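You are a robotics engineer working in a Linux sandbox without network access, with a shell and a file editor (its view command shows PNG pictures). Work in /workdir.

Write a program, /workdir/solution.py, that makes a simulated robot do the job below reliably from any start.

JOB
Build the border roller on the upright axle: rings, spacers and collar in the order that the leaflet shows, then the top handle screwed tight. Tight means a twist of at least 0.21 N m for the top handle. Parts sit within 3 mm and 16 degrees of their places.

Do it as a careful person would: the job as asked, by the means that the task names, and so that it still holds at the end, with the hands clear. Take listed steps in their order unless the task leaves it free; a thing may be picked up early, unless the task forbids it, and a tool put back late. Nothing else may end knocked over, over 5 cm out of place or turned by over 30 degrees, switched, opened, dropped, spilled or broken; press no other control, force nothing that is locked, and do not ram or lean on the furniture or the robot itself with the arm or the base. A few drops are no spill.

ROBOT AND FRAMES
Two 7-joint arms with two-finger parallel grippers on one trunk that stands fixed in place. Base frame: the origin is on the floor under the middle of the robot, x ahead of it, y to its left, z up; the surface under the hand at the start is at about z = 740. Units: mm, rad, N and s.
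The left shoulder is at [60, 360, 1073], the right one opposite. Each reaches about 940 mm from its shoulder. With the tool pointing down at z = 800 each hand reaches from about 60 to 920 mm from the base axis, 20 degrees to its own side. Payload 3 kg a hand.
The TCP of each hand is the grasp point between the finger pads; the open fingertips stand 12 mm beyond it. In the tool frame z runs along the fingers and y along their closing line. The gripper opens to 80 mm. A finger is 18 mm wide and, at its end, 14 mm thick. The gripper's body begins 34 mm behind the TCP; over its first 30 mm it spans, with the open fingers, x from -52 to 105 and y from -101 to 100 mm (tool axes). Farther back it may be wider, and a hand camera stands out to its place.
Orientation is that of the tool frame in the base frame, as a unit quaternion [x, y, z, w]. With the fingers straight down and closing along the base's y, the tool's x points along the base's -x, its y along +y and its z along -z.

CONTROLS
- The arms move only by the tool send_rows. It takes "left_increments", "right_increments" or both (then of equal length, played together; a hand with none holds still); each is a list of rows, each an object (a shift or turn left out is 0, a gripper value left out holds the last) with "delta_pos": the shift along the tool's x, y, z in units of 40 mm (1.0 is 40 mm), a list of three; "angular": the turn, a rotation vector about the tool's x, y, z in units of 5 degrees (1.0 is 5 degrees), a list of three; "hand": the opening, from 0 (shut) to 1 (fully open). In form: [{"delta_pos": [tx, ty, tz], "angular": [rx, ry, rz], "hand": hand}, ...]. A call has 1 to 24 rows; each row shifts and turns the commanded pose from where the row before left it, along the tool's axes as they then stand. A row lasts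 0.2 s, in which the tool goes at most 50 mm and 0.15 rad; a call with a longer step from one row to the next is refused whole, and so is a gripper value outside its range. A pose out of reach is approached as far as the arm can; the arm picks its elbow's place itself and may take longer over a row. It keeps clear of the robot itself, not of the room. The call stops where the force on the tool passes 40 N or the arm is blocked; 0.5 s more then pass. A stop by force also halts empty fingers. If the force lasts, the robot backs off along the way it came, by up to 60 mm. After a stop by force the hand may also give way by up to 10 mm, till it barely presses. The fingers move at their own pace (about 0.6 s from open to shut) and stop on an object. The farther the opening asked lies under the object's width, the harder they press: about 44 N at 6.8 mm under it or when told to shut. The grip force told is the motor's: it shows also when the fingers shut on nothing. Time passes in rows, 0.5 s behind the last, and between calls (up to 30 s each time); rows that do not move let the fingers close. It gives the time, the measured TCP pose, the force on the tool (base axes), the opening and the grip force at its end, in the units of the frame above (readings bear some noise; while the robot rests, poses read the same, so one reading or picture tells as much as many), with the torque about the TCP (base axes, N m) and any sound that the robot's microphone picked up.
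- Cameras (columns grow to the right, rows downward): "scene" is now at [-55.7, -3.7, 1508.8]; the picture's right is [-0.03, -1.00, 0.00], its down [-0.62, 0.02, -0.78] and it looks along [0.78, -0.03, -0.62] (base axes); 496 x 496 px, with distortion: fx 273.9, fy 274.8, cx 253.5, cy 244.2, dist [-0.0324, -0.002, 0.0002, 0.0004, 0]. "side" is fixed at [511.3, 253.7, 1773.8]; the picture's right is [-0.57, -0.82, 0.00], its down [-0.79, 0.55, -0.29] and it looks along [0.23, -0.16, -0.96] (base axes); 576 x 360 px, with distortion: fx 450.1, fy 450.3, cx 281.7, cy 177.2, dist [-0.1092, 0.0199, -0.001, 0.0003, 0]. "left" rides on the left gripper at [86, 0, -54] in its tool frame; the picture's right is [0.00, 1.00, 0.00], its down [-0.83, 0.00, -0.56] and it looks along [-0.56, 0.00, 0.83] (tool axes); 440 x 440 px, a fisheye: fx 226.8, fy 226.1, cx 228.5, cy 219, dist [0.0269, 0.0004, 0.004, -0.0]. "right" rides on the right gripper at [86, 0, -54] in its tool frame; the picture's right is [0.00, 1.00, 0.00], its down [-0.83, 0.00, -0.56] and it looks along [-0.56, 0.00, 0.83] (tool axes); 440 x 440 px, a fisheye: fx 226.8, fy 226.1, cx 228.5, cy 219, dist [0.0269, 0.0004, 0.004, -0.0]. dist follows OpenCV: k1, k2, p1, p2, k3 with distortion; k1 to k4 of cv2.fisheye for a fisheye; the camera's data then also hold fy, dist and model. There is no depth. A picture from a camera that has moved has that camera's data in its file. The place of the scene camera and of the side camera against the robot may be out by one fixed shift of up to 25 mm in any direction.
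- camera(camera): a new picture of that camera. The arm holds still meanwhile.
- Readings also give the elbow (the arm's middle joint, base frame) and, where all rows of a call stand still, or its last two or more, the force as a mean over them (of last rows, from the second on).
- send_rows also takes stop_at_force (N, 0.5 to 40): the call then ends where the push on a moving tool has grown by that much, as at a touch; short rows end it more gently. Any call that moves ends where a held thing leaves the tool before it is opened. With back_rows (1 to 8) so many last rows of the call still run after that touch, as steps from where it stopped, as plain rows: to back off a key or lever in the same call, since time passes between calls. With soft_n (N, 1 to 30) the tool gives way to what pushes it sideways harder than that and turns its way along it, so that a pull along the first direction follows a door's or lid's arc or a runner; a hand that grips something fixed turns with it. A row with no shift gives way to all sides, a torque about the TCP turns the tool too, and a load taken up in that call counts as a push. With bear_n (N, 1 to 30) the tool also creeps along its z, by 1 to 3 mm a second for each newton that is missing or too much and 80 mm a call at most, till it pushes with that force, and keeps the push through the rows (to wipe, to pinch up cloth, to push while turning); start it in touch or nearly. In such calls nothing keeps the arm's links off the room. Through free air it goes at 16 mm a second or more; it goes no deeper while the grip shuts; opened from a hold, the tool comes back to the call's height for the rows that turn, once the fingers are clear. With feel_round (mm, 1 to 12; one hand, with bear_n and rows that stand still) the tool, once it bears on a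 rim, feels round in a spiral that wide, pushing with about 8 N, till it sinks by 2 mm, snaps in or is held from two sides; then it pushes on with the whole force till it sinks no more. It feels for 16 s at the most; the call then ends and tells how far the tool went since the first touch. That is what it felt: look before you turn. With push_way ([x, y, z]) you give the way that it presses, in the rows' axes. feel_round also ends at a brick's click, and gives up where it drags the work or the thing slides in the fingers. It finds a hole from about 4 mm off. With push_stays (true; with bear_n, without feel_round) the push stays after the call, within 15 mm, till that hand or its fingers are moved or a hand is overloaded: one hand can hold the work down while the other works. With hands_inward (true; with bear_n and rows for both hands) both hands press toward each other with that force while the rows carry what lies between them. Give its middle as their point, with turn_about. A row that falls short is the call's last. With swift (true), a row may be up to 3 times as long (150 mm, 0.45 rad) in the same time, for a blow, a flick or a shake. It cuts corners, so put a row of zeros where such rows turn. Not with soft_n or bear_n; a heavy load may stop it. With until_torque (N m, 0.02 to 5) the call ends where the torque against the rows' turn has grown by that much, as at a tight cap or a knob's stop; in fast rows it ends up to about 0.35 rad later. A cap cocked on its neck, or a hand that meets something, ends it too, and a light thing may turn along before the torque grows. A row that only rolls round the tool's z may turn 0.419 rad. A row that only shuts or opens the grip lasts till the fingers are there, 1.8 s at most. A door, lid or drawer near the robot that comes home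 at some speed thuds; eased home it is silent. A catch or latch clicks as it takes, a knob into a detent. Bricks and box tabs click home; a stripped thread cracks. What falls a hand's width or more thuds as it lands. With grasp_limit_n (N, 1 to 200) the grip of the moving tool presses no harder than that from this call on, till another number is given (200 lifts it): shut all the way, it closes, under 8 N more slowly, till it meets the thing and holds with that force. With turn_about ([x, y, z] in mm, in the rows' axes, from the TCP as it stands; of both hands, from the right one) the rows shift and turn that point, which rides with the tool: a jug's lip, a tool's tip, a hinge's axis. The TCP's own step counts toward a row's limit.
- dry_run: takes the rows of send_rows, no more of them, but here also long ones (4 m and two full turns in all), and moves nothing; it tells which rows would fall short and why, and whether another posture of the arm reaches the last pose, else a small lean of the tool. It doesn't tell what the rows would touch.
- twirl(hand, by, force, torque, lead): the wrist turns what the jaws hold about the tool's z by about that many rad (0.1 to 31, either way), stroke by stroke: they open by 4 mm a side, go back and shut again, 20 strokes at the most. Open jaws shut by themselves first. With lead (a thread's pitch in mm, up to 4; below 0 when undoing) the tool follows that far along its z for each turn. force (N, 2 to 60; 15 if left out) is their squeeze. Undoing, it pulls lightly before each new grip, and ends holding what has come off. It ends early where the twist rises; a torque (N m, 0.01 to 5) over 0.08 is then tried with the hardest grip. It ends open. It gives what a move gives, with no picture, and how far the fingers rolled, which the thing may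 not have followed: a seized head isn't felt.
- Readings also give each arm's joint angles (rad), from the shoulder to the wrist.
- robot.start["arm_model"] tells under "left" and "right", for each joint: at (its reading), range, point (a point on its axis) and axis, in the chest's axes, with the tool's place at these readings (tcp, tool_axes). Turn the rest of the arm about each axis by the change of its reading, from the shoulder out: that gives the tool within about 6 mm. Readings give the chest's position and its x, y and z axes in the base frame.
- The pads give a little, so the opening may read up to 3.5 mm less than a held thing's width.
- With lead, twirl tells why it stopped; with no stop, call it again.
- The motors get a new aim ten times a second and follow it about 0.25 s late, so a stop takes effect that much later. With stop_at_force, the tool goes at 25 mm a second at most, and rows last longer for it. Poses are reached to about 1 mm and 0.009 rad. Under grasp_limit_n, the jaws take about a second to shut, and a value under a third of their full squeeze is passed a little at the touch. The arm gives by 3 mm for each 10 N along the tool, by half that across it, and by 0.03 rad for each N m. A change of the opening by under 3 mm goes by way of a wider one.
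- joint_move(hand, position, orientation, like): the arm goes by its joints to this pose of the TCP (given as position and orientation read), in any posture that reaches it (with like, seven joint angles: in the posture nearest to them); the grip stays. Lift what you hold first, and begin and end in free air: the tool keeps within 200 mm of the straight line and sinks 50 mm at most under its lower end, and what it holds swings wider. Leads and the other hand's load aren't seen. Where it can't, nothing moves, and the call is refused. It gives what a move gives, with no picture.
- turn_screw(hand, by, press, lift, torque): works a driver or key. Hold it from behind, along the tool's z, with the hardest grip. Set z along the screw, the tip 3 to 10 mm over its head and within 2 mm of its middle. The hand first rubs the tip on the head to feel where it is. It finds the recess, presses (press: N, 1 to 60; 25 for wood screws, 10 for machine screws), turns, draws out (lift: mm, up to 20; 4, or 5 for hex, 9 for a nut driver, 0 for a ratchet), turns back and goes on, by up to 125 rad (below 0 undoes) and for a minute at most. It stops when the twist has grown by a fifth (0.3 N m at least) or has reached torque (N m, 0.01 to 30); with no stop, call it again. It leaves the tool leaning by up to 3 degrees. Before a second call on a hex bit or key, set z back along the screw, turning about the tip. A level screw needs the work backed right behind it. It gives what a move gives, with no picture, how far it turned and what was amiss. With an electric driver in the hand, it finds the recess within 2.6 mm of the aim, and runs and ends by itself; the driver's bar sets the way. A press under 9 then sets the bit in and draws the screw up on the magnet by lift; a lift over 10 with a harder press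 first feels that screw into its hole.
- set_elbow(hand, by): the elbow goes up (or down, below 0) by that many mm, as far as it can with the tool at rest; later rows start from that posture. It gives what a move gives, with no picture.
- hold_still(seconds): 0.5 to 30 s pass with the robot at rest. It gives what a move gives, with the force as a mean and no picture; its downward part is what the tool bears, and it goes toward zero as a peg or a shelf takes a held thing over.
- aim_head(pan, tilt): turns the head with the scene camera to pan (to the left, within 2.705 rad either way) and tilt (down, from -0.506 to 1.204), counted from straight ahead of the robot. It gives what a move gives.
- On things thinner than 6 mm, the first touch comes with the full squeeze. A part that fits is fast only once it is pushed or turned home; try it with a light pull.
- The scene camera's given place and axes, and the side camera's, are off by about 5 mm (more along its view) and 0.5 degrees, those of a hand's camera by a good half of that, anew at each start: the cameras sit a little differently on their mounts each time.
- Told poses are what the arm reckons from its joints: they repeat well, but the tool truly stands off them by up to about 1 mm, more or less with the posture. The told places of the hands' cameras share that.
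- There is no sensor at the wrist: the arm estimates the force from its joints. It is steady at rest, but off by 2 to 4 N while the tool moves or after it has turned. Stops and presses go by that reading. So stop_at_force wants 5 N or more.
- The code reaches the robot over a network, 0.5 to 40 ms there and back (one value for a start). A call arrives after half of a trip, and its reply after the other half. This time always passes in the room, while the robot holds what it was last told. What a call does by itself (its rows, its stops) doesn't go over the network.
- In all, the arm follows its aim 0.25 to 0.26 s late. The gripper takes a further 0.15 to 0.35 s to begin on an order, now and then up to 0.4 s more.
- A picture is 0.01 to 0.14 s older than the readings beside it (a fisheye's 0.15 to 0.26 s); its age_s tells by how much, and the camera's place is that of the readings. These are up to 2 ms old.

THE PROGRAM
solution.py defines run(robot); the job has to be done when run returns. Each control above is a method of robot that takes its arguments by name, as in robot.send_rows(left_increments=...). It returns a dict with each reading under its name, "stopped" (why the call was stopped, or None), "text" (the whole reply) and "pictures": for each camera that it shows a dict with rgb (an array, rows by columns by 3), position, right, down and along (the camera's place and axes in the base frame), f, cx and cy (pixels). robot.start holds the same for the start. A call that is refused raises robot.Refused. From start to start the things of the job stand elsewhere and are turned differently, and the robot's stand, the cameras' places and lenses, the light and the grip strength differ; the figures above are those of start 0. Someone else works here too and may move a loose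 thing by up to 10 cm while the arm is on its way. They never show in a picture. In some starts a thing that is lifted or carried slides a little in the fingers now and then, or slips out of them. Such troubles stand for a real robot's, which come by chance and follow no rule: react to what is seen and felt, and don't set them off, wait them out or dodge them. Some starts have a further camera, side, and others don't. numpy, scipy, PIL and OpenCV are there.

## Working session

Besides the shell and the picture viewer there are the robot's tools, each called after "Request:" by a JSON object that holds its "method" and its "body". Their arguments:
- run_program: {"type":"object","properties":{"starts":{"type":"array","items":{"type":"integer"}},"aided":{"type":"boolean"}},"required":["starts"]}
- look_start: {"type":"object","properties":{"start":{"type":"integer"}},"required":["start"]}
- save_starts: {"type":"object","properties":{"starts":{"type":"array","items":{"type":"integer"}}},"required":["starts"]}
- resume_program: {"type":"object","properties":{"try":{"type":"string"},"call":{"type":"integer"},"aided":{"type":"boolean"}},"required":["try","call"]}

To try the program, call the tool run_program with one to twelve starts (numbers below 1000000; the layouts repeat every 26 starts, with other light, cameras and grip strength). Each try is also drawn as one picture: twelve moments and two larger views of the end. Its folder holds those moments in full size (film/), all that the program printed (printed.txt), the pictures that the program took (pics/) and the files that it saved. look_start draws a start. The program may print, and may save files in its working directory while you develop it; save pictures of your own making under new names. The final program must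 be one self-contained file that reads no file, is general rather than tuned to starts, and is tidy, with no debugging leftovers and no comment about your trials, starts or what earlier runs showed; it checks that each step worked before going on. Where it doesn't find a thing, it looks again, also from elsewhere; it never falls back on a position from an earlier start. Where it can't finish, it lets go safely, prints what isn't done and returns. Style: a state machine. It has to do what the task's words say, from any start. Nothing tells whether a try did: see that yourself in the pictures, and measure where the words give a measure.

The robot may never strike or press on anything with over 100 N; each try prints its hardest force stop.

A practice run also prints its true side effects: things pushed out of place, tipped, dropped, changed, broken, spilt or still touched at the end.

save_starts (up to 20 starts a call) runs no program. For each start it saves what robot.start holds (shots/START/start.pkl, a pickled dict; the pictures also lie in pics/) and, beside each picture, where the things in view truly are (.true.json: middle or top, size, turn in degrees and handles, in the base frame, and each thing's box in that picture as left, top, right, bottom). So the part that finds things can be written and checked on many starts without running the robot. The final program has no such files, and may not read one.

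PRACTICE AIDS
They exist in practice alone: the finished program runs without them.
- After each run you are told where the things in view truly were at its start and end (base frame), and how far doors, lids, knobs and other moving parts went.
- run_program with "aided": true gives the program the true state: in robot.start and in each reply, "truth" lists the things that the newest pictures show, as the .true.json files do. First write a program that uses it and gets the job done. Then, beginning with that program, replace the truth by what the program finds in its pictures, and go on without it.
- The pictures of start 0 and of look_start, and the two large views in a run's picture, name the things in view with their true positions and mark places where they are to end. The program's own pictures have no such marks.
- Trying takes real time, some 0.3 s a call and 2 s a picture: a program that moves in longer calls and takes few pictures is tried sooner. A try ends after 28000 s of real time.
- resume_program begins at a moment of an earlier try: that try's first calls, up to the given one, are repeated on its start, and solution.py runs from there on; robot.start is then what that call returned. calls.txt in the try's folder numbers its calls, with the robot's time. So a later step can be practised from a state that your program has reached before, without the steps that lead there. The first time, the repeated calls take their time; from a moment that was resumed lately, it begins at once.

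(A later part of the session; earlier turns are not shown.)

Request:
{"method": "run_program", "body": {"starts": [428,429,430,431,432,433,434,435,436,437,438,439]}}

```text
start 428: the program ran to its end; ended at 653 s after 435 calls; force stops 0; side effects: none; picture: runs/031_start428/film.png
truly, at the start (base frame, mm): line pattern ring middle [813.0, 263.0, 746.0], turned -63.0 degrees; short spacer middle [645.0, -171.0, 744.0], turned -51.0 degrees; wave pattern ring middle [745.0, -134.0, 746.0], turned -63.0 degrees; long spacer middle [678.0, 369.0, 747.0], turned -76.0 degrees; dot pattern ring middle [831.0, -251.0, 746.0], turned -29.0 degrees; long spacer middle [819.0, -169.0, 747.0], turned -35.0 degrees; diamond pattern ring middle [638.0, 33.0, 746.0], turned 11.0 degrees; short spacer middle [858.0, 133.0, 744.0], turned 56.0 degrees; bar pattern ring middle [726.0, 241.0, 746.0], turned 32.0 degrees; brass collar middle [642.0, -258.0, 744.0], turned 65.0 degrees; top handle middle [836.0, -375.0, 773.0], turned 118.0 degrees; roller axle middle [777.0, 10.0, 845.0], turned -90.0 degrees
truly, at the end (base frame, mm): line pattern ring middle [777.0, 10.0, 822.0], turned -152.0 degrees; short spacer middle [777.0, 10.0, 907.0], turned 26.0 degrees; wave pattern ring middle [777.0, 10.0, 843.0], turned -33.0 degrees; long spacer middle [777.0, 10.0, 883.0], turned 147.0 degrees; dot pattern ring middle [777.0, 10.0, 870.0], turned 27.0 degrees; long spacer middle [777.0, 10.0, 856.0], turned 26.0 degrees; diamond pattern ring middle [777.0, 10.0, 897.0], turned -34.0 degrees; short spacer middle [777.0, 10.0, 832.0], turned 88.0 degrees; bar pattern ring middle [777.0, 10.0, 918.0], turned -94.0 degrees; brass collar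 middle [777.0, 10.0, 928.0], turned 146.0 degrees; top handle middle [777.0, 10.0, 966.0], turned 149.0 degrees; short bar middle [747.0, -597.0, 756.0], turned 0.0 degrees; long bar middle [747.0, -649.0, 756.0], turned 0.0 degrees; bar rest middle [747.0, -675.0, 746.0], turned -90.0 degrees; short bar middle [747.0, -701.0, 756.0], turned 0.0 degrees; border roller leaflet middle [1038.0, 196.0, 873.0], turned -98.0 degrees
The long white spacer has slipped from the fingers; fetching it again.
Done: the roller is built, and its handle took a twist of about 0.65 N m.

start 429: the program ran to its end; ended at 615 s after 411 calls; force stops 0; side effects: none; picture: runs/031_start429/film.png
truly, at the start (base frame, mm): line pattern ring middle [809.0, 266.0, 746.0], turned -88.0 degrees; short spacer middle [597.0, -163.0, 744.0], turned -105.0 degrees; wave pattern ring middle [673.0, -134.0, 746.0], turned -91.0 degrees; long spacer middle [685.0, 371.0, 747.0], turned -39.0 degrees; dot pattern ring middle [867.0, -224.0, 746.0], turned -55.0 degrees; long spacer middle [743.0, -181.0, 747.0], turned 14.0 degrees; diamond pattern ring middle [609.0, 81.0, 746.0], turned -13.0 degrees; short spacer middle [850.0, 176.0, 744.0], turned 25.0 degrees; bar pattern ring middle [709.0, 229.0, 746.0], turned 46.0 degrees; brass collar middle [638.0, -248.0, 744.0], turned 94.0 degrees; top handle middle [674.0, -373.0, 773.0], turned 86.0 degrees; roller axle middle [777.0, 10.0, 845.0], turned -90.0 degrees
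truly, at the end (base frame, mm): line pattern ring middle [777.0, 10.0, 822.0], turned -153.0 degrees; short spacer middle [777.0, 10.0, 832.0], turned -36.0 degrees; wave pattern ring middle [777.0, 10.0, 843.0], turned -33.0 degrees; long spacer middle [777.0, 10.0, 883.0], turned -153.0 degrees; dot pattern ring middle [777.0, 10.0, 870.0], turned -33.0 degrees; long spacer middle [777.0, 10.0, 856.0], turned 87.0 degrees; diamond pattern ring middle [777.0, 10.0, 897.0], turned -94.0 degrees; short spacer middle [777.0, 11.0, 907.0], turned 26.0 degrees; bar pattern ring middle [777.0, 10.0, 918.0], turned -34.0 degrees; brass collar middle [777.0, 10.0, 928.0], turned -153.0 degrees; top handle middle [777.0, 10.0, 966.0], turned 168.0 degrees; short bar middle [747.0, -597.0, 756.0], turned 0.0 degrees; long bar middle [747.0, -649.0, 756.0], turned 0.0 degrees; bar rest middle [747.0, -675.0, 746.0], turned -90.0 degrees; short bar middle [747.0, -701.0, 756.0], turned 0.0 degrees; border roller leaflet middle [1053.0, 209.0, 873.0], turned -77.0 degrees
Done: the roller is built, and its handle took a twist of about 0.69 N m.

start 430: the program ran to its end; ended at 717 s after 474 calls; force stops 0; side effects: none; picture: runs/031_start430/film.png
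truly, at the start (base frame, mm): line pattern ring middle [818.0, 240.0, 746.0], turned -122.0 degrees; short spacer middle [728.0, -254.0, 744.0], turned -87.0 degrees; wave pattern ring middle [657.0, -161.0, 746.0], turned -67.0 degrees; long spacer middle [722.0, 333.0, 747.0], turned -40.0 degrees; dot pattern ring middle [835.0, -232.0, 746.0], turned -40.0 degrees; long spacer middle [773.0, -93.0, 747.0], turned -6.0 degrees; diamond pattern ring middle [628.0, 103.0, 746.0], turned 45.0 degrees; short spacer middle [769.0, 128.0, 744.0], turned 45.0 degrees; bar pattern ring middle [706.0, 219.0, 746.0], turned 74.0 degrees; brass collar middle [723.0, -343.0, 744.0], turned 78.0 degrees; top handle middle [871.0, -335.0, 773.0], turned 104.0 degrees
truly, at the end (base frame, mm): line pattern ring middle [777.0, 10.0, 822.0], turned 146.0 degrees; short spacer middle [777.0, 10.0, 907.0], turned 25.0 degrees; wave pattern ring middle [777.0, 10.0, 843.0], turned 26.0 degrees; long spacer middle [777.0, 10.0, 883.0], turned -93.0 degrees; dot pattern ring middle [777.0, 10.0, 870.0], turned 27.0 degrees; long spacer middle [777.0, 10.0, 856.0], turned -33.0 degrees; diamond pattern ring middle [777.0, 10.0, 897.0], turned -34.0 degrees; short spacer middle [777.0, 10.0, 832.0], turned 26.0 degrees; bar pattern ring middle [777.0, 10.0, 918.0], turned -34.0 degrees; brass collar middle [777.0, 10.0, 928.0], turned 144.0 degrees; top handle middle [777.0, 10.0, 966.0], turned 36.0 degrees; short bar middle [747.0, -597.0, 756.0], turned 0.0 degrees; long bar middle [747.0, -649.0, 756.0], turned 0.0 degrees; bar rest middle [747.0, -675.0, 746.0], turned -90.0 degrees; border roller leaflet middle [1029.0, 224.0, 873.0], turned -81.0 degrees; short bar middle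 [747.0, -701.0, 756.0], turned 0.0 degrees
The top handle has slipped from the fingers; fetching it again.
The top handle has slipped from the fingers; fetching it again.
Done: the roller is built, and its handle took a twist of about 0.54 N m.

start 431: the program ran to its end; ended at 692 s after 433 calls; force stops 0; side effects: none; picture: runs/031_start431/film.png
truly, at the start (base frame, mm): line pattern ring middle [847.0, 271.0, 746.0], turned -102.0 degrees; short spacer middle [623.0, -149.0, 744.0], turned -95.0 degrees; wave pattern ring middle [699.0, -90.0, 746.0], turned -32.0 degrees; long spacer middle [841.0, 348.0, 747.0], turned -20.0 degrees; dot pattern ring middle [797.0, -222.0, 746.0], turned -35.0 degrees; long spacer middle [859.0, -65.0, 747.0], turned 2.0 degrees; diamond pattern ring middle [662.0, 115.0, 746.0], turned 36.0 degrees; short spacer middle [821.0, 113.0, 744.0], turned -9.0 degrees; bar pattern ring middle [750.0, 279.0, 746.0], turned 76.0 degrees; brass collar middle [639.0, -244.0, 744.0], turned 60.0 degrees; top handle middle [755.0, -364.0, 773.0], turned 75.0 degrees
truly, at the end (base frame, mm): line pattern ring middle [777.0, 10.0, 822.0], turned -153.0 degrees; short spacer middle [777.0, 10.0, 907.0], turned 26.0 degrees; wave pattern ring middle [777.0, 10.0, 843.0], turned -33.0 degrees; long spacer middle [777.0, 10.0, 883.0], turned -34.0 degrees; dot pattern ring middle [777.0, 10.0, 870.0], turned 26.0 degrees; long spacer middle [777.0, 10.0, 856.0], turned -34.0 degrees; diamond pattern ring middle [777.0, 10.0, 897.0], turned -34.0 degrees; short spacer middle [777.0, 10.0, 832.0], turned 26.0 degrees; bar pattern ring middle [777.0, 10.0, 918.0], turned 24.0 degrees; brass collar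 middle [777.0, 10.0, 928.0], turned 145.0 degrees; top handle middle [777.0, 10.0, 966.0], turned 149.0 degrees; short bar middle [747.0, -597.0, 756.0], turned 0.0 degrees; long bar middle [747.0, -649.0, 756.0], turned 0.0 degrees; bar rest middle [747.0, -675.0, 746.0], turned -90.0 degrees; short bar middle [747.0, -701.0, 756.0], turned 0.0 degrees; border roller leaflet middle [1043.0, 190.0, 873.0], turned -80.0 degrees
Done: the roller is built, and its handle took a twist of about 0.44 N m.

start 432: the program ran to its end; ended at 663 s after 424 calls; force stops 0; side effects: none; picture: runs/031_start432/film.png
truly, at the start (base frame, mm): line pattern ring middle [845.0, 307.0, 746.0], turned -85.0 degrees; short spacer middle [750.0, -257.0, 744.0], turned -72.0 degrees; wave pattern ring middle [676.0, -152.0, 746.0], turned -64.0 degrees; long spacer middle [702.0, 326.0, 747.0], turned -22.0 degrees; dot pattern ring middle [843.0, -234.0, 746.0], turned -41.0 degrees; long spacer middle [861.0, -83.0, 747.0], turned -28.0 degrees; diamond pattern ring middle [611.0, 111.0, 746.0], turned 11.0 degrees; short spacer middle [763.0, 204.0, 744.0], turned 63.0 degrees; bar pattern ring middle [638.0, 231.0, 746.0], turned 80.0 degrees; brass collar middle [599.0, -207.0, 744.0], turned 61.0 degrees; top handle middle [712.0, -324.0, 773.0], turned 80.0 degrees; roller axle middle [777.0, 10.0, 845.0], turned -90.0 degrees
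truly, at the end (base frame, mm): line pattern ring middle [777.0, 10.0, 822.0], turned -153.0 degrees; short spacer middle [777.0, 10.0, 832.0], turned 27.0 degrees; wave pattern ring middle [777.0, 10.0, 843.0], turned 27.0 degrees; long spacer middle [777.0, 10.0, 883.0], turned -153.0 degrees; dot pattern ring middle [777.0, 10.0, 870.0], turned -33.0 degrees; long spacer middle [777.0, 10.0, 856.0], turned -93.0 degrees; diamond pattern ring middle [777.0, 10.0, 897.0], turned -93.0 degrees; short spacer middle [777.0, 10.0, 907.0], turned 27.0 degrees; bar pattern ring middle [777.0, 10.0, 918.0], turned -34.0 degrees; brass collar middle [777.0, 10.0, 928.0], turned 146.0 degrees; top handle middle [777.0, 10.0, 966.0], turned 160.0 degrees; short bar middle [747.0, -597.0, 756.0], turned 0.0 degrees; long bar middle [747.0, -649.0, 756.0], turned 0.0 degrees; bar rest middle [747.0, -675.0, 746.0], turned -90.0 degrees; short bar middle [747.0, -701.0, 756.0], turned 0.0 degrees; border roller leaflet middle [1069.0, 203.0, 873.0], turned -106.0 degrees
Done: the roller is built, and its handle took a twist of about 0.72 N m.

start 433: the program ran to its end; ended at 648 s after 421 calls; force stops 0; side effects: none; picture: runs/031_start433/film.png
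truly, at the start (base frame, mm): line pattern ring middle [817.0, 233.0, 746.0], turned -71.0 degrees; short spacer middle [791.0, -138.0, 744.0], turned -55.0 degrees; wave pattern ring middle [625.0, -147.0, 746.0], turned -74.0 degrees; long spacer middle [757.0, 397.0, 747.0], turned -53.0 degrees; dot pattern ring middle [810.0, -243.0, 746.0], turned -41.0 degrees; long spacer middle [703.0, -180.0, 747.0], turned -36.0 degrees; diamond pattern ring middle [686.0, 63.0, 746.0], turned -20.0 degrees; short spacer middle [810.0, 136.0, 744.0], turned 3.0 degrees; bar pattern ring middle [642.0, 214.0, 746.0], turned 72.0 degrees; brass collar middle [678.0, -339.0, 744.0], turned 95.0 degrees; top handle middle [819.0, -375.0, 773.0], turned 105.0 degrees; roller axle middle [777.0, 10.0, 845.0], turned -90.0 degrees
truly, at the end (base frame, mm): line pattern ring middle [777.0, 10.0, 822.0], turned -93.0 degrees; short spacer middle [777.0, 10.0, 907.0], turned -94.0 degrees; wave pattern ring middle [777.0, 10.0, 843.0], turned -34.0 degrees; long spacer middle [777.0, 10.0, 883.0], turned -154.0 degrees; dot pattern ring middle [777.0, 10.0, 870.0], turned 27.0 degrees; long spacer middle [777.0, 10.0, 856.0], turned 28.0 degrees; diamond pattern ring middle [777.0, 10.0, 897.0], turned -34.0 degrees; short spacer middle [777.0, 10.0, 832.0], turned 27.0 degrees; bar pattern ring middle [777.0, 10.0, 918.0], turned -34.0 degrees; brass collar middle [777.0, 10.0, 928.0], turned -154.0 degrees; top handle middle [777.0, 10.0, 966.0], turned 95.0 degrees; short bar middle [747.0, -597.0, 756.0], turned 0.0 degrees; long bar middle [747.0, -649.0, 756.0], turned 0.0 degrees; border roller leaflet middle [979.0, 187.0, 873.0], turned -88.0 degrees; bar rest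 middle [747.0, -675.0, 746.0], turned -90.0 degrees; short bar middle [747.0, -701.0, 756.0], turned 0.0 degrees
Done: the roller is built, and its handle took a twist of about 0.48 N m.

start 434: the program ran to its end; ended at 612 s after 413 calls; force stops 0; side effects: none; picture: runs/031_start434/film.png
truly, at the start (base frame, mm): line pattern ring middle [842.0, 239.0, 746.0], turned -101.0 degrees; short spacer middle [849.0, -182.0, 744.0], turned -74.0 degrees; wave pattern ring middle [683.0, -91.0, 746.0], turned -89.0 degrees; long spacer middle [809.0, 351.0, 747.0], turned -43.0 degrees; dot pattern ring middle [700.0, -180.0, 746.0], turned -2.0 degrees; long spacer middle [787.0, -192.0, 747.0], turned 32.0 degrees; diamond pattern ring middle [612.0, 71.0, 746.0], turned -1.0 degrees; short spacer middle [711.0, 134.0, 744.0], turned 37.0 degrees; bar pattern ring middle [761.0, 266.0, 746.0], turned 50.0 degrees; brass collar middle [616.0, -241.0, 744.0], turned 73.0 degrees; top handle middle [907.0, -327.0, 773.0], turned 92.0 degrees
truly, at the end (base frame, mm): line pattern ring middle [777.0, 10.0, 822.0], turned -152.0 degrees; short spacer middle [777.0, 10.0, 832.0], turned -34.0 degrees; wave pattern ring middle [777.0, 11.0, 843.0], turned -32.0 degrees; long spacer middle [777.0, 10.0, 883.0], turned -93.0 degrees; dot pattern ring middle [777.0, 10.0, 870.0], turned 87.0 degrees; long spacer middle [777.0, 10.0, 856.0], turned 86.0 degrees; diamond pattern ring middle [777.0, 10.0, 897.0], turned -95.0 degrees; short spacer middle [777.0, 10.0, 907.0], turned 26.0 degrees; bar pattern ring middle [777.0, 10.0, 918.0], turned -34.0 degrees; brass collar middle [777.0, 10.0, 928.0], turned -154.0 degrees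; top handle middle [777.0, 10.0, 966.0], turned 104.0 degrees; short bar middle [747.0, -597.0, 756.0], turned 0.0 degrees; long bar middle [747.0, -649.0, 756.0], turned 0.0 degrees; border roller leaflet middle [1004.0, 225.0, 873.0], turned -86.0 degrees; bar rest middle [747.0, -675.0, 746.0], turned -90.0 degrees; short bar middle [747.0, -701.0, 756.0], turned 0.0 degrees
Done: the roller is built, and its handle took a twist of about 0.77 N m.

start 435: the program ran to its end; ended at 630 s after 421 calls; force stops 0; side effects: none; picture: runs/031_start435/film.png
truly, at the start (base frame, mm): line pattern ring middle [822.0, 263.0, 746.0], turned -90.0 degrees; short spacer middle [683.0, -183.0, 744.0], turned -76.0 degrees; wave pattern ring middle [635.0, -82.0, 746.0], turned -65.0 degrees; long spacer middle [658.0, 329.0, 747.0], turned -37.0 degrees; dot pattern ring middle [808.0, -291.0, 746.0], turned -22.0 degrees; long spacer middle [746.0, -114.0, 747.0], turned 32.0 degrees; diamond pattern ring middle [607.0, 113.0, 746.0], turned 34.0 degrees; short spacer middle [805.0, 116.0, 744.0], turned 26.0 degrees; bar pattern ring middle [623.0, 198.0, 746.0], turned 82.0 degrees; brass collar middle [604.0, -210.0, 744.0], turned 80.0 degrees; top handle middle [660.0, -365.0, 773.0], turned 84.0 degrees; roller axle middle [777.0, 10.0, 845.0], turned -90.0 degrees
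truly, at the end (base frame, mm): line pattern ring middle [777.0, 10.0, 822.0], turned -153.0 degrees; short spacer middle [777.0, 11.0, 907.0], turned 27.0 degrees; wave pattern ring middle [777.0, 10.0, 843.0], turned 27.0 degrees; long spacer middle [777.0, 10.0, 883.0], turned -154.0 degrees; dot pattern ring middle [777.0, 10.0, 870.0], turned 26.0 degrees; long spacer middle [777.0, 10.0, 856.0], turned 26.0 degrees; diamond pattern ring middle [777.0, 10.0, 897.0], turned -95.0 degrees; short spacer middle [777.0, 10.0, 832.0], turned 27.0 degrees; bar pattern ring middle [777.0, 10.0, 918.0], turned -34.0 degrees; brass collar middle [777.0, 10.0, 928.0], turned -153.0 degrees; top handle middle [777.0, 10.0, 966.0], turned 150.0 degrees; short bar middle [747.0, -597.0, 756.0], turned 0.0 degrees; long bar middle [747.0, -649.0, 756.0], turned 0.0 degrees; border roller leaflet middle [1026.0, 231.0, 873.0], turned -77.0 degrees; bar rest middle [747.0, -675.0, 746.0], turned -90.0 degrees; short bar middle [747.0, -701.0, 756.0], turned 0.0 degrees
Done: the roller is built, and its handle took a twist of about 0.60 N m.

start 436: the program ran to its end; ended at 690 s after 445 calls; force stops 0; side effects: none; picture: runs/031_start436/film.png
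truly, at the start (base frame, mm): line pattern ring middle [827.0, 267.0, 746.0], turned -88.0 degrees; short spacer middle [608.0, -164.0, 744.0], turned -102.0 degrees; wave pattern ring middle [677.0, -115.0, 746.0], turned -58.0 degrees; long spacer middle [660.0, 296.0, 747.0], turned -14.0 degrees; dot pattern ring middle [804.0, -276.0, 746.0], turned -52.0 degrees; long spacer middle [765.0, -188.0, 747.0], turned 1.0 degrees; diamond pattern ring middle [695.0, 104.0, 746.0], turned 27.0 degrees; short spacer middle [819.0, 104.0, 744.0], turned 54.0 degrees; bar pattern ring middle [607.0, 207.0, 746.0], turned 43.0 degrees; brass collar middle [647.0, -245.0, 744.0], turned 91.0 degrees; top handle middle [899.0, -274.0, 773.0], turned 105.0 degrees; roller axle middle [777.0, 10.0, 845.0], turned -90.0 degrees
truly, at the end (base frame, mm): line pattern ring middle [777.0, 10.0, 822.0], turned -153.0 degrees; short spacer middle [777.0, 10.0, 907.0], turned 26.0 degrees; wave pattern ring middle [777.0, 10.0, 843.0], turned -34.0 degrees; long spacer middle [777.0, 10.0, 856.0], turned -154.0 degrees; dot pattern ring middle [777.0, 10.0, 870.0], turned -34.0 degrees; long spacer middle [777.0, 10.0, 883.0], turned 25.0 degrees; diamond pattern ring middle [777.0, 10.0, 897.0], turned 26.0 degrees; short spacer middle [777.0, 10.0, 832.0], turned 86.0 degrees; bar pattern ring middle [777.0, 10.0, 918.0], turned -94.0 degrees; brass collar middle [777.0, 10.0, 928.0], turned -154.0 degrees; top handle middle [777.0, 10.0, 966.0], turned 97.0 degrees; short bar middle [747.0, -597.0, 756.0], turned 0.0 degrees; long bar middle [747.0, -649.0, 756.0], turned 0.0 degrees; bar rest middle [747.0, -675.0, 746.0], turned -90.0 degrees; short bar middle [747.0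, -701.0, 756.0], turned 0.0 degrees; roller axle middle [777.0, 10.0, 845.0], turned -93.0 degrees
The short brown spacer has slipped from the fingers; fetching it again.
Done: the roller is built, and its handle took a twist of about 0.60 N m.

start 437: the program ran to its end; ended at 632 s after 419 calls; force stops 0; side effects: none; picture: runs/031_start437/film.png
truly, at the start (base frame, mm): line pattern ring middle [801.0, 232.0, 746.0], turned -93.0 degrees; short spacer middle [813.0, -158.0, 744.0], turned -73.0 degrees; wave pattern ring middle [644.0, -103.0, 746.0], turned -28.0 degrees; long spacer middle [860.0, 352.0, 747.0], turned -64.0 degrees; dot pattern ring middle [809.0, -240.0, 746.0], turned 6.0 degrees; long spacer middle [752.0, -147.0, 747.0], turned -1.0 degrees; diamond pattern ring middle [647.0, 68.0, 746.0], turned 26.0 degrees; short spacer middle [720.0, 93.0, 744.0], turned 46.0 degrees; bar pattern ring middle [615.0, 246.0, 746.0], turned 69.0 degrees; brass collar middle [608.0, -316.0, 744.0], turned 94.0 degrees; top handle middle [820.0, -384.0, 773.0], turned 101.0 degrees; roller axle middle [777.0, 10.0, 845.0], turned -90.0 degrees
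truly, at the end (base frame, mm): line pattern ring middle [777.0, 10.0, 822.0], turned -152.0 degrees; short spacer middle [777.0, 10.0, 907.0], turned -95.0 degrees; wave pattern ring middle [777.0, 10.0, 843.0], turned 27.0 degrees; long spacer middle [777.0, 10.0, 883.0], turned -94.0 degrees; dot pattern ring middle [777.0, 10.0, 870.0], turned 86.0 degrees; long spacer middle [777.0, 10.0, 856.0], turned 27.0 degrees; diamond pattern ring middle [777.0, 10.0, 897.0], turned -34.0 degrees; short spacer middle [777.0, 10.0, 832.0], turned 28.0 degrees; bar pattern ring middle [777.0, 10.0, 918.0], turned -35.0 degrees; brass collar middle [777.0, 10.0, 928.0], turned -155.0 degrees; top handle middle [777.0, 10.0, 966.0], turned 148.0 degrees; short bar middle [747.0, -597.0, 756.0], turned 0.0 degrees; long bar middle [747.0, -649.0, 756.0], turned 0.0 degrees; bar rest middle [747.0, -675.0, 746.0], turned -90.0 degrees; short bar middle [747.0, -701.0, 756.0], turned 0.0 degrees; border roller leaflet middle [1085.0, 232.0, 873.0], turned -77.0 degrees
Done: the roller is built, and its handle took a twist of about 0.57 N m.

start 438: the program ran to its end; ended at 653 s after 432 calls; force stops 0; side effects: none; picture: runs/031_start438/film.png
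truly, at the start (base frame, mm): line pattern ring middle [795.0, 261.0, 746.0], turned -102.0 degrees; short spacer middle [785.0, -305.0, 744.0], turned -41.0 degrees; wave pattern ring middle [641.0, -117.0, 746.0], turned -79.0 degrees; long spacer middle [736.0, 328.0, 747.0], turned -38.0 degrees; dot pattern ring middle [723.0, -153.0, 746.0], turned -48.0 degrees; long spacer middle [839.0, -182.0, 747.0], turned -27.0 degrees; diamond pattern ring middle [712.0, 150.0, 746.0], turned 23.0 degrees; short spacer middle [814.0, 160.0, 744.0], turned 22.0 degrees; bar pattern ring middle [664.0, 272.0, 746.0], turned 84.0 degrees; brass collar middle [639.0, -246.0, 744.0], turned 41.0 degrees; top handle middle [669.0, -368.0, 773.0], turned 108.0 degrees; roller axle middle [777.0, 10.0, 845.0], turned -90.0 degrees
truly, at the end (base frame, mm): line pattern ring middle [777.0, 10.0, 822.0], turned -153.0 degrees; short spacer middle [777.0, 10.0, 907.0], turned 26.0 degrees; wave pattern ring middle [777.0, 10.0, 843.0], turned -34.0 degrees; long spacer middle [777.0, 10.0, 856.0], turned -155.0 degrees; dot pattern ring middle [777.0, 10.0, 870.0], turned -34.0 degrees; long spacer middle [777.0, 10.0, 883.0], turned 27.0 degrees; diamond pattern ring middle [777.0, 10.0, 897.0], turned -34.0 degrees; short spacer middle [777.0, 10.0, 832.0], turned 26.0 degrees; bar pattern ring middle [777.0, 10.0, 918.0], turned -36.0 degrees; brass collar middle [777.0, 10.0, 928.0], turned 147.0 degrees; top handle middle [777.0, 10.0, 966.0], turned 163.0 degrees; short bar middle [747.0, -597.0, 756.0], turned 0.0 degrees; long bar middle [747.0, -649.0, 756.0], turned 0.0 degrees; bar rest middle [747.0, -675.0, 746.0], turned -90.0 degrees; short bar middle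 [747.0, -701.0, 756.0], turned 0.0 degrees; border roller leaflet middle [1023.0, 150.0, 873.0], turned -106.0 degrees
Done: the roller is built, and its handle took a twist of about 0.61 N m.

start 439: the program ran to its end; ended at 624 s after 420 calls; force stops 0; side effects: none; picture: runs/031_start439/film.png
truly, at the start (base frame, mm): line pattern ring middle [820.0, 237.0, 746.0], turned -105.0 degrees; short spacer middle [841.0, -207.0, 744.0], turned -74.0 degrees; wave pattern ring middle [692.0, -67.0, 746.0], turned -27.0 degrees; long spacer middle [695.0, 380.0, 747.0], turned -55.0 degrees; dot pattern ring middle [746.0, -151.0, 746.0], turned -37.0 degrees; long spacer middle [841.0, -102.0, 747.0], turned 26.0 degrees; diamond pattern ring middle [656.0, 123.0, 746.0], turned -8.0 degrees; short spacer middle [829.0, 161.0, 744.0], turned 14.0 degrees; bar pattern ring middle [731.0, 249.0, 746.0], turned 33.0 degrees; brass collar middle [589.0, -333.0, 744.0], turned 63.0 degrees; top handle middle [903.0, -266.0, 773.0], turned 53.0 degrees
truly, at the end (base frame, mm): line pattern ring middle [777.0, 10.0, 822.0], turned -153.0 degrees; short spacer middle [777.0, 10.0, 907.0], turned -34.0 degrees; wave pattern ring middle [777.0, 10.0, 843.0], turned -35.0 degrees; long spacer middle [777.0, 10.0, 883.0], turned -154.0 degrees; dot pattern ring middle [777.0, 10.0, 870.0], turned -34.0 degrees; long spacer middle [777.0, 10.0, 856.0], turned 86.0 degrees; diamond pattern ring middle [777.0, 10.0, 897.0], turned -95.0 degrees; short spacer middle [777.0, 10.0, 832.0], turned 27.0 degrees; bar pattern ring middle [777.0, 10.0, 918.0], turned -95.0 degrees; brass collar middle [777.0, 10.0, 928.0], turned -156.0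 degrees; top handle middle [777.0, 10.0, 966.0], turned 36.0 degrees; short bar middle [747.0, -597.0, 756.0], turned 0.0 degrees; long bar middle [747.0, -649.0, 756.0], turned 0.0 degrees; bar rest middle [747.0, -675.0, 746.0], turned -90.0 degrees; border roller leaflet middle [996.0, 172.0, 873.0], turned -99.0 degrees; short bar middle [747.0, -701.0, 756.0], turned 0.0 degrees
Done: the roller is built, and its handle took a twist of about 0.65 N m.
```

View /workdir/runs/031_start430/film.png

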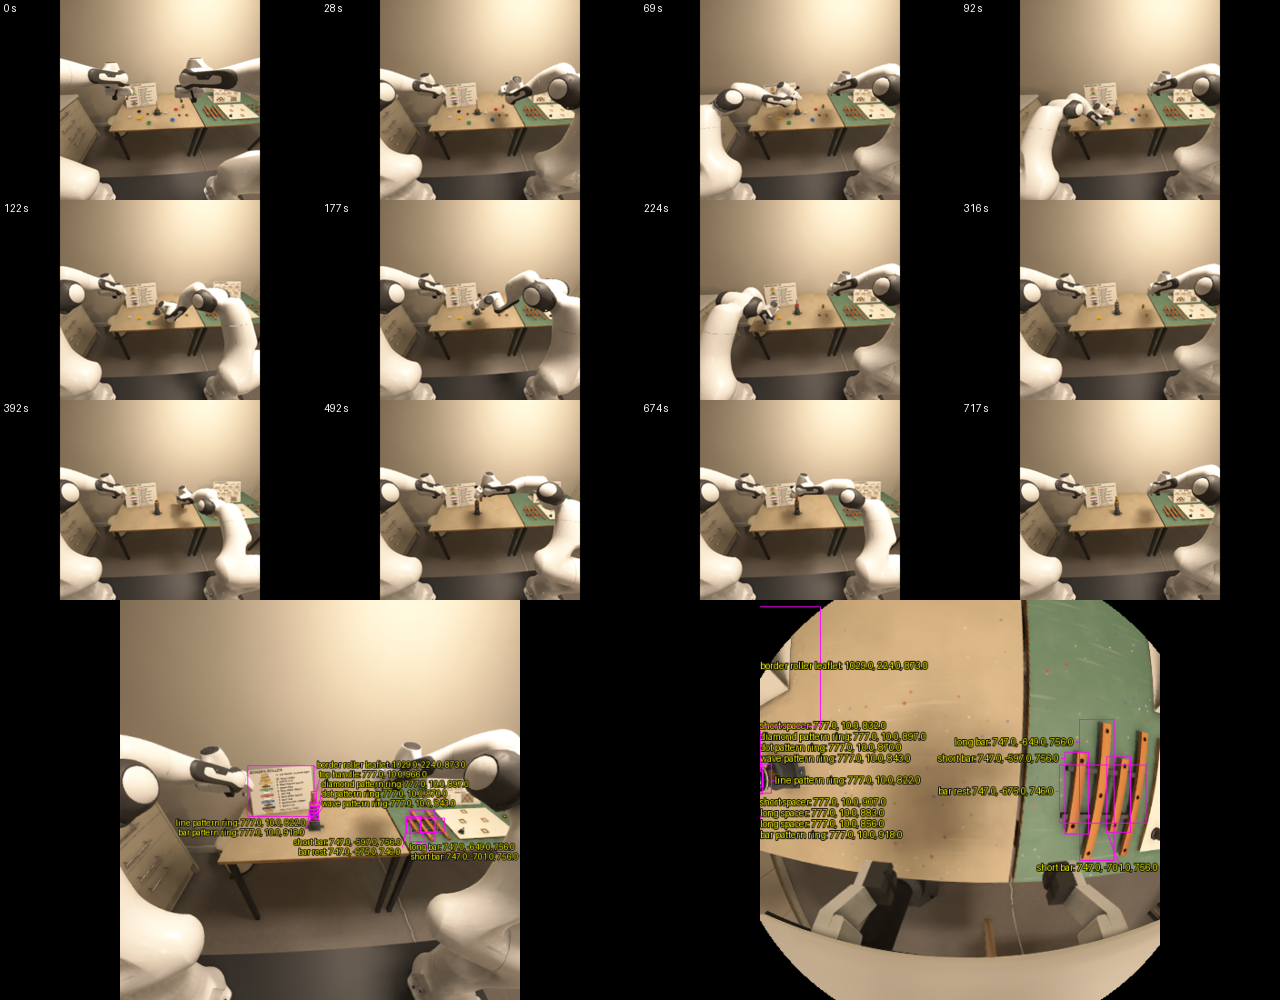

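```bash
cd /workdir && md5sum solution.py && for d in runs/030_start* runs/031_start*; do echo "$d: $(tr '\n' '|' < $d/printed.txt)"; done; ls runs/031_start430 runs/031_start430/film
```

```text
4aeb13e06c04d2701cd3c06d3135a26a  solution.py
runs/030_start416: Done: the roller is built, and its handle took a twist of about 0.80 N m.|
runs/030_start417: Done: the roller is built, and its handle took a twist of about 0.73 N m.|
runs/030_start418: Done: the roller is built, and its handle took a twist of about 0.43 N m.|
runs/030_start419: The long white spacer has slipped from the fingers; fetching it again.|The yellow ring has slipped from the fingers; fetching it again.|The brass collar has slipped from the fingers; fetching it again.|Done: the roller is built, and its handle took a twist of about 0.54 N m.|
runs/030_start420: Done: the roller is built, and its handle took a twist of about 0.71 N m.|
runs/030_start421: Done: the roller is built, and its handle took a twist of about 0.96 N m.|
runs/030_start422: Done: the roller is built, and its handle took a twist of about 0.74 N m.|
runs/030_start423: Done: the roller is built, and its handle took a twist of about 0.51 N m.|
runs/030_start424: Done: the roller is built, and its handle took a twist of about 0.71 N m.|
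runs/030_start425: Done: the roller is built, and its handle took a twist of about 0.57 N m.|
runs/030_start426: The green ring has slipped from the fingers; fetching it again.|Done: the roller is built, and its handle took a twist of about 0.89 N m.|
runs/030_start427: Done: the roller is built, and its handle took a twist of about 0.56 N m.|
runs/031_start428: The long white spacer has slipped from the fingers; fetching it again.|Done: the roller is built, and its handle took a twist of about 0.65 N m.|
runs/031_start429: Done: the roller is built, and its handle took a twist of about 0.69 N m.|
runs/031_start430: The top handle has slipped from the fingers; fetching it again.|The top handle has slipped from the fingers; fetching it again.|Done: the roller is built, and its handle took a twist of about 0.54 N m.|
runs/031_start431: Done: the roller is built, and its handle took a twist of about 0.44 N m.|
runs/031_start432: Done: the roller is built, and its handle took a twist of about 0.72 N m.|
runs/031_start433: Done: the roller is built, and its handle took a twist of about 0.48 N m.|
runs/031_start434: Done: the roller is built, and its handle took a twist of about 0.77 N m.|
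runs/031_start435: Done: the roller is built, and its handle took a twist of about 0.60 N m.|
runs/031_start436: The short brown spacer has slipped from the fingers; fetching it again.|Done: the roller is built, and its handle took a twist of about 0.60 N m.|
runs/031_start437: Done: the roller is built, and its handle took a twist of about 0.57 N m.|
runs/031_start438: Done: the roller is built, and its handle took a twist of about 0.61 N m.|
runs/031_start439: Done: the roller is built, and its handle took a twist of about 0.65 N m.|
runs/031_start430:
calls.txt
film
film.png
pics
printed.txt
solution.py

runs/031_start430/film:
00_0s.png
01_28s.png
02_69s.png
03_92s.png
04_122s.png
05_177s.png
06_224s.png
07_316s.png
08_392s.png
09_492s.png
10_674s.png
11_717s.png
```

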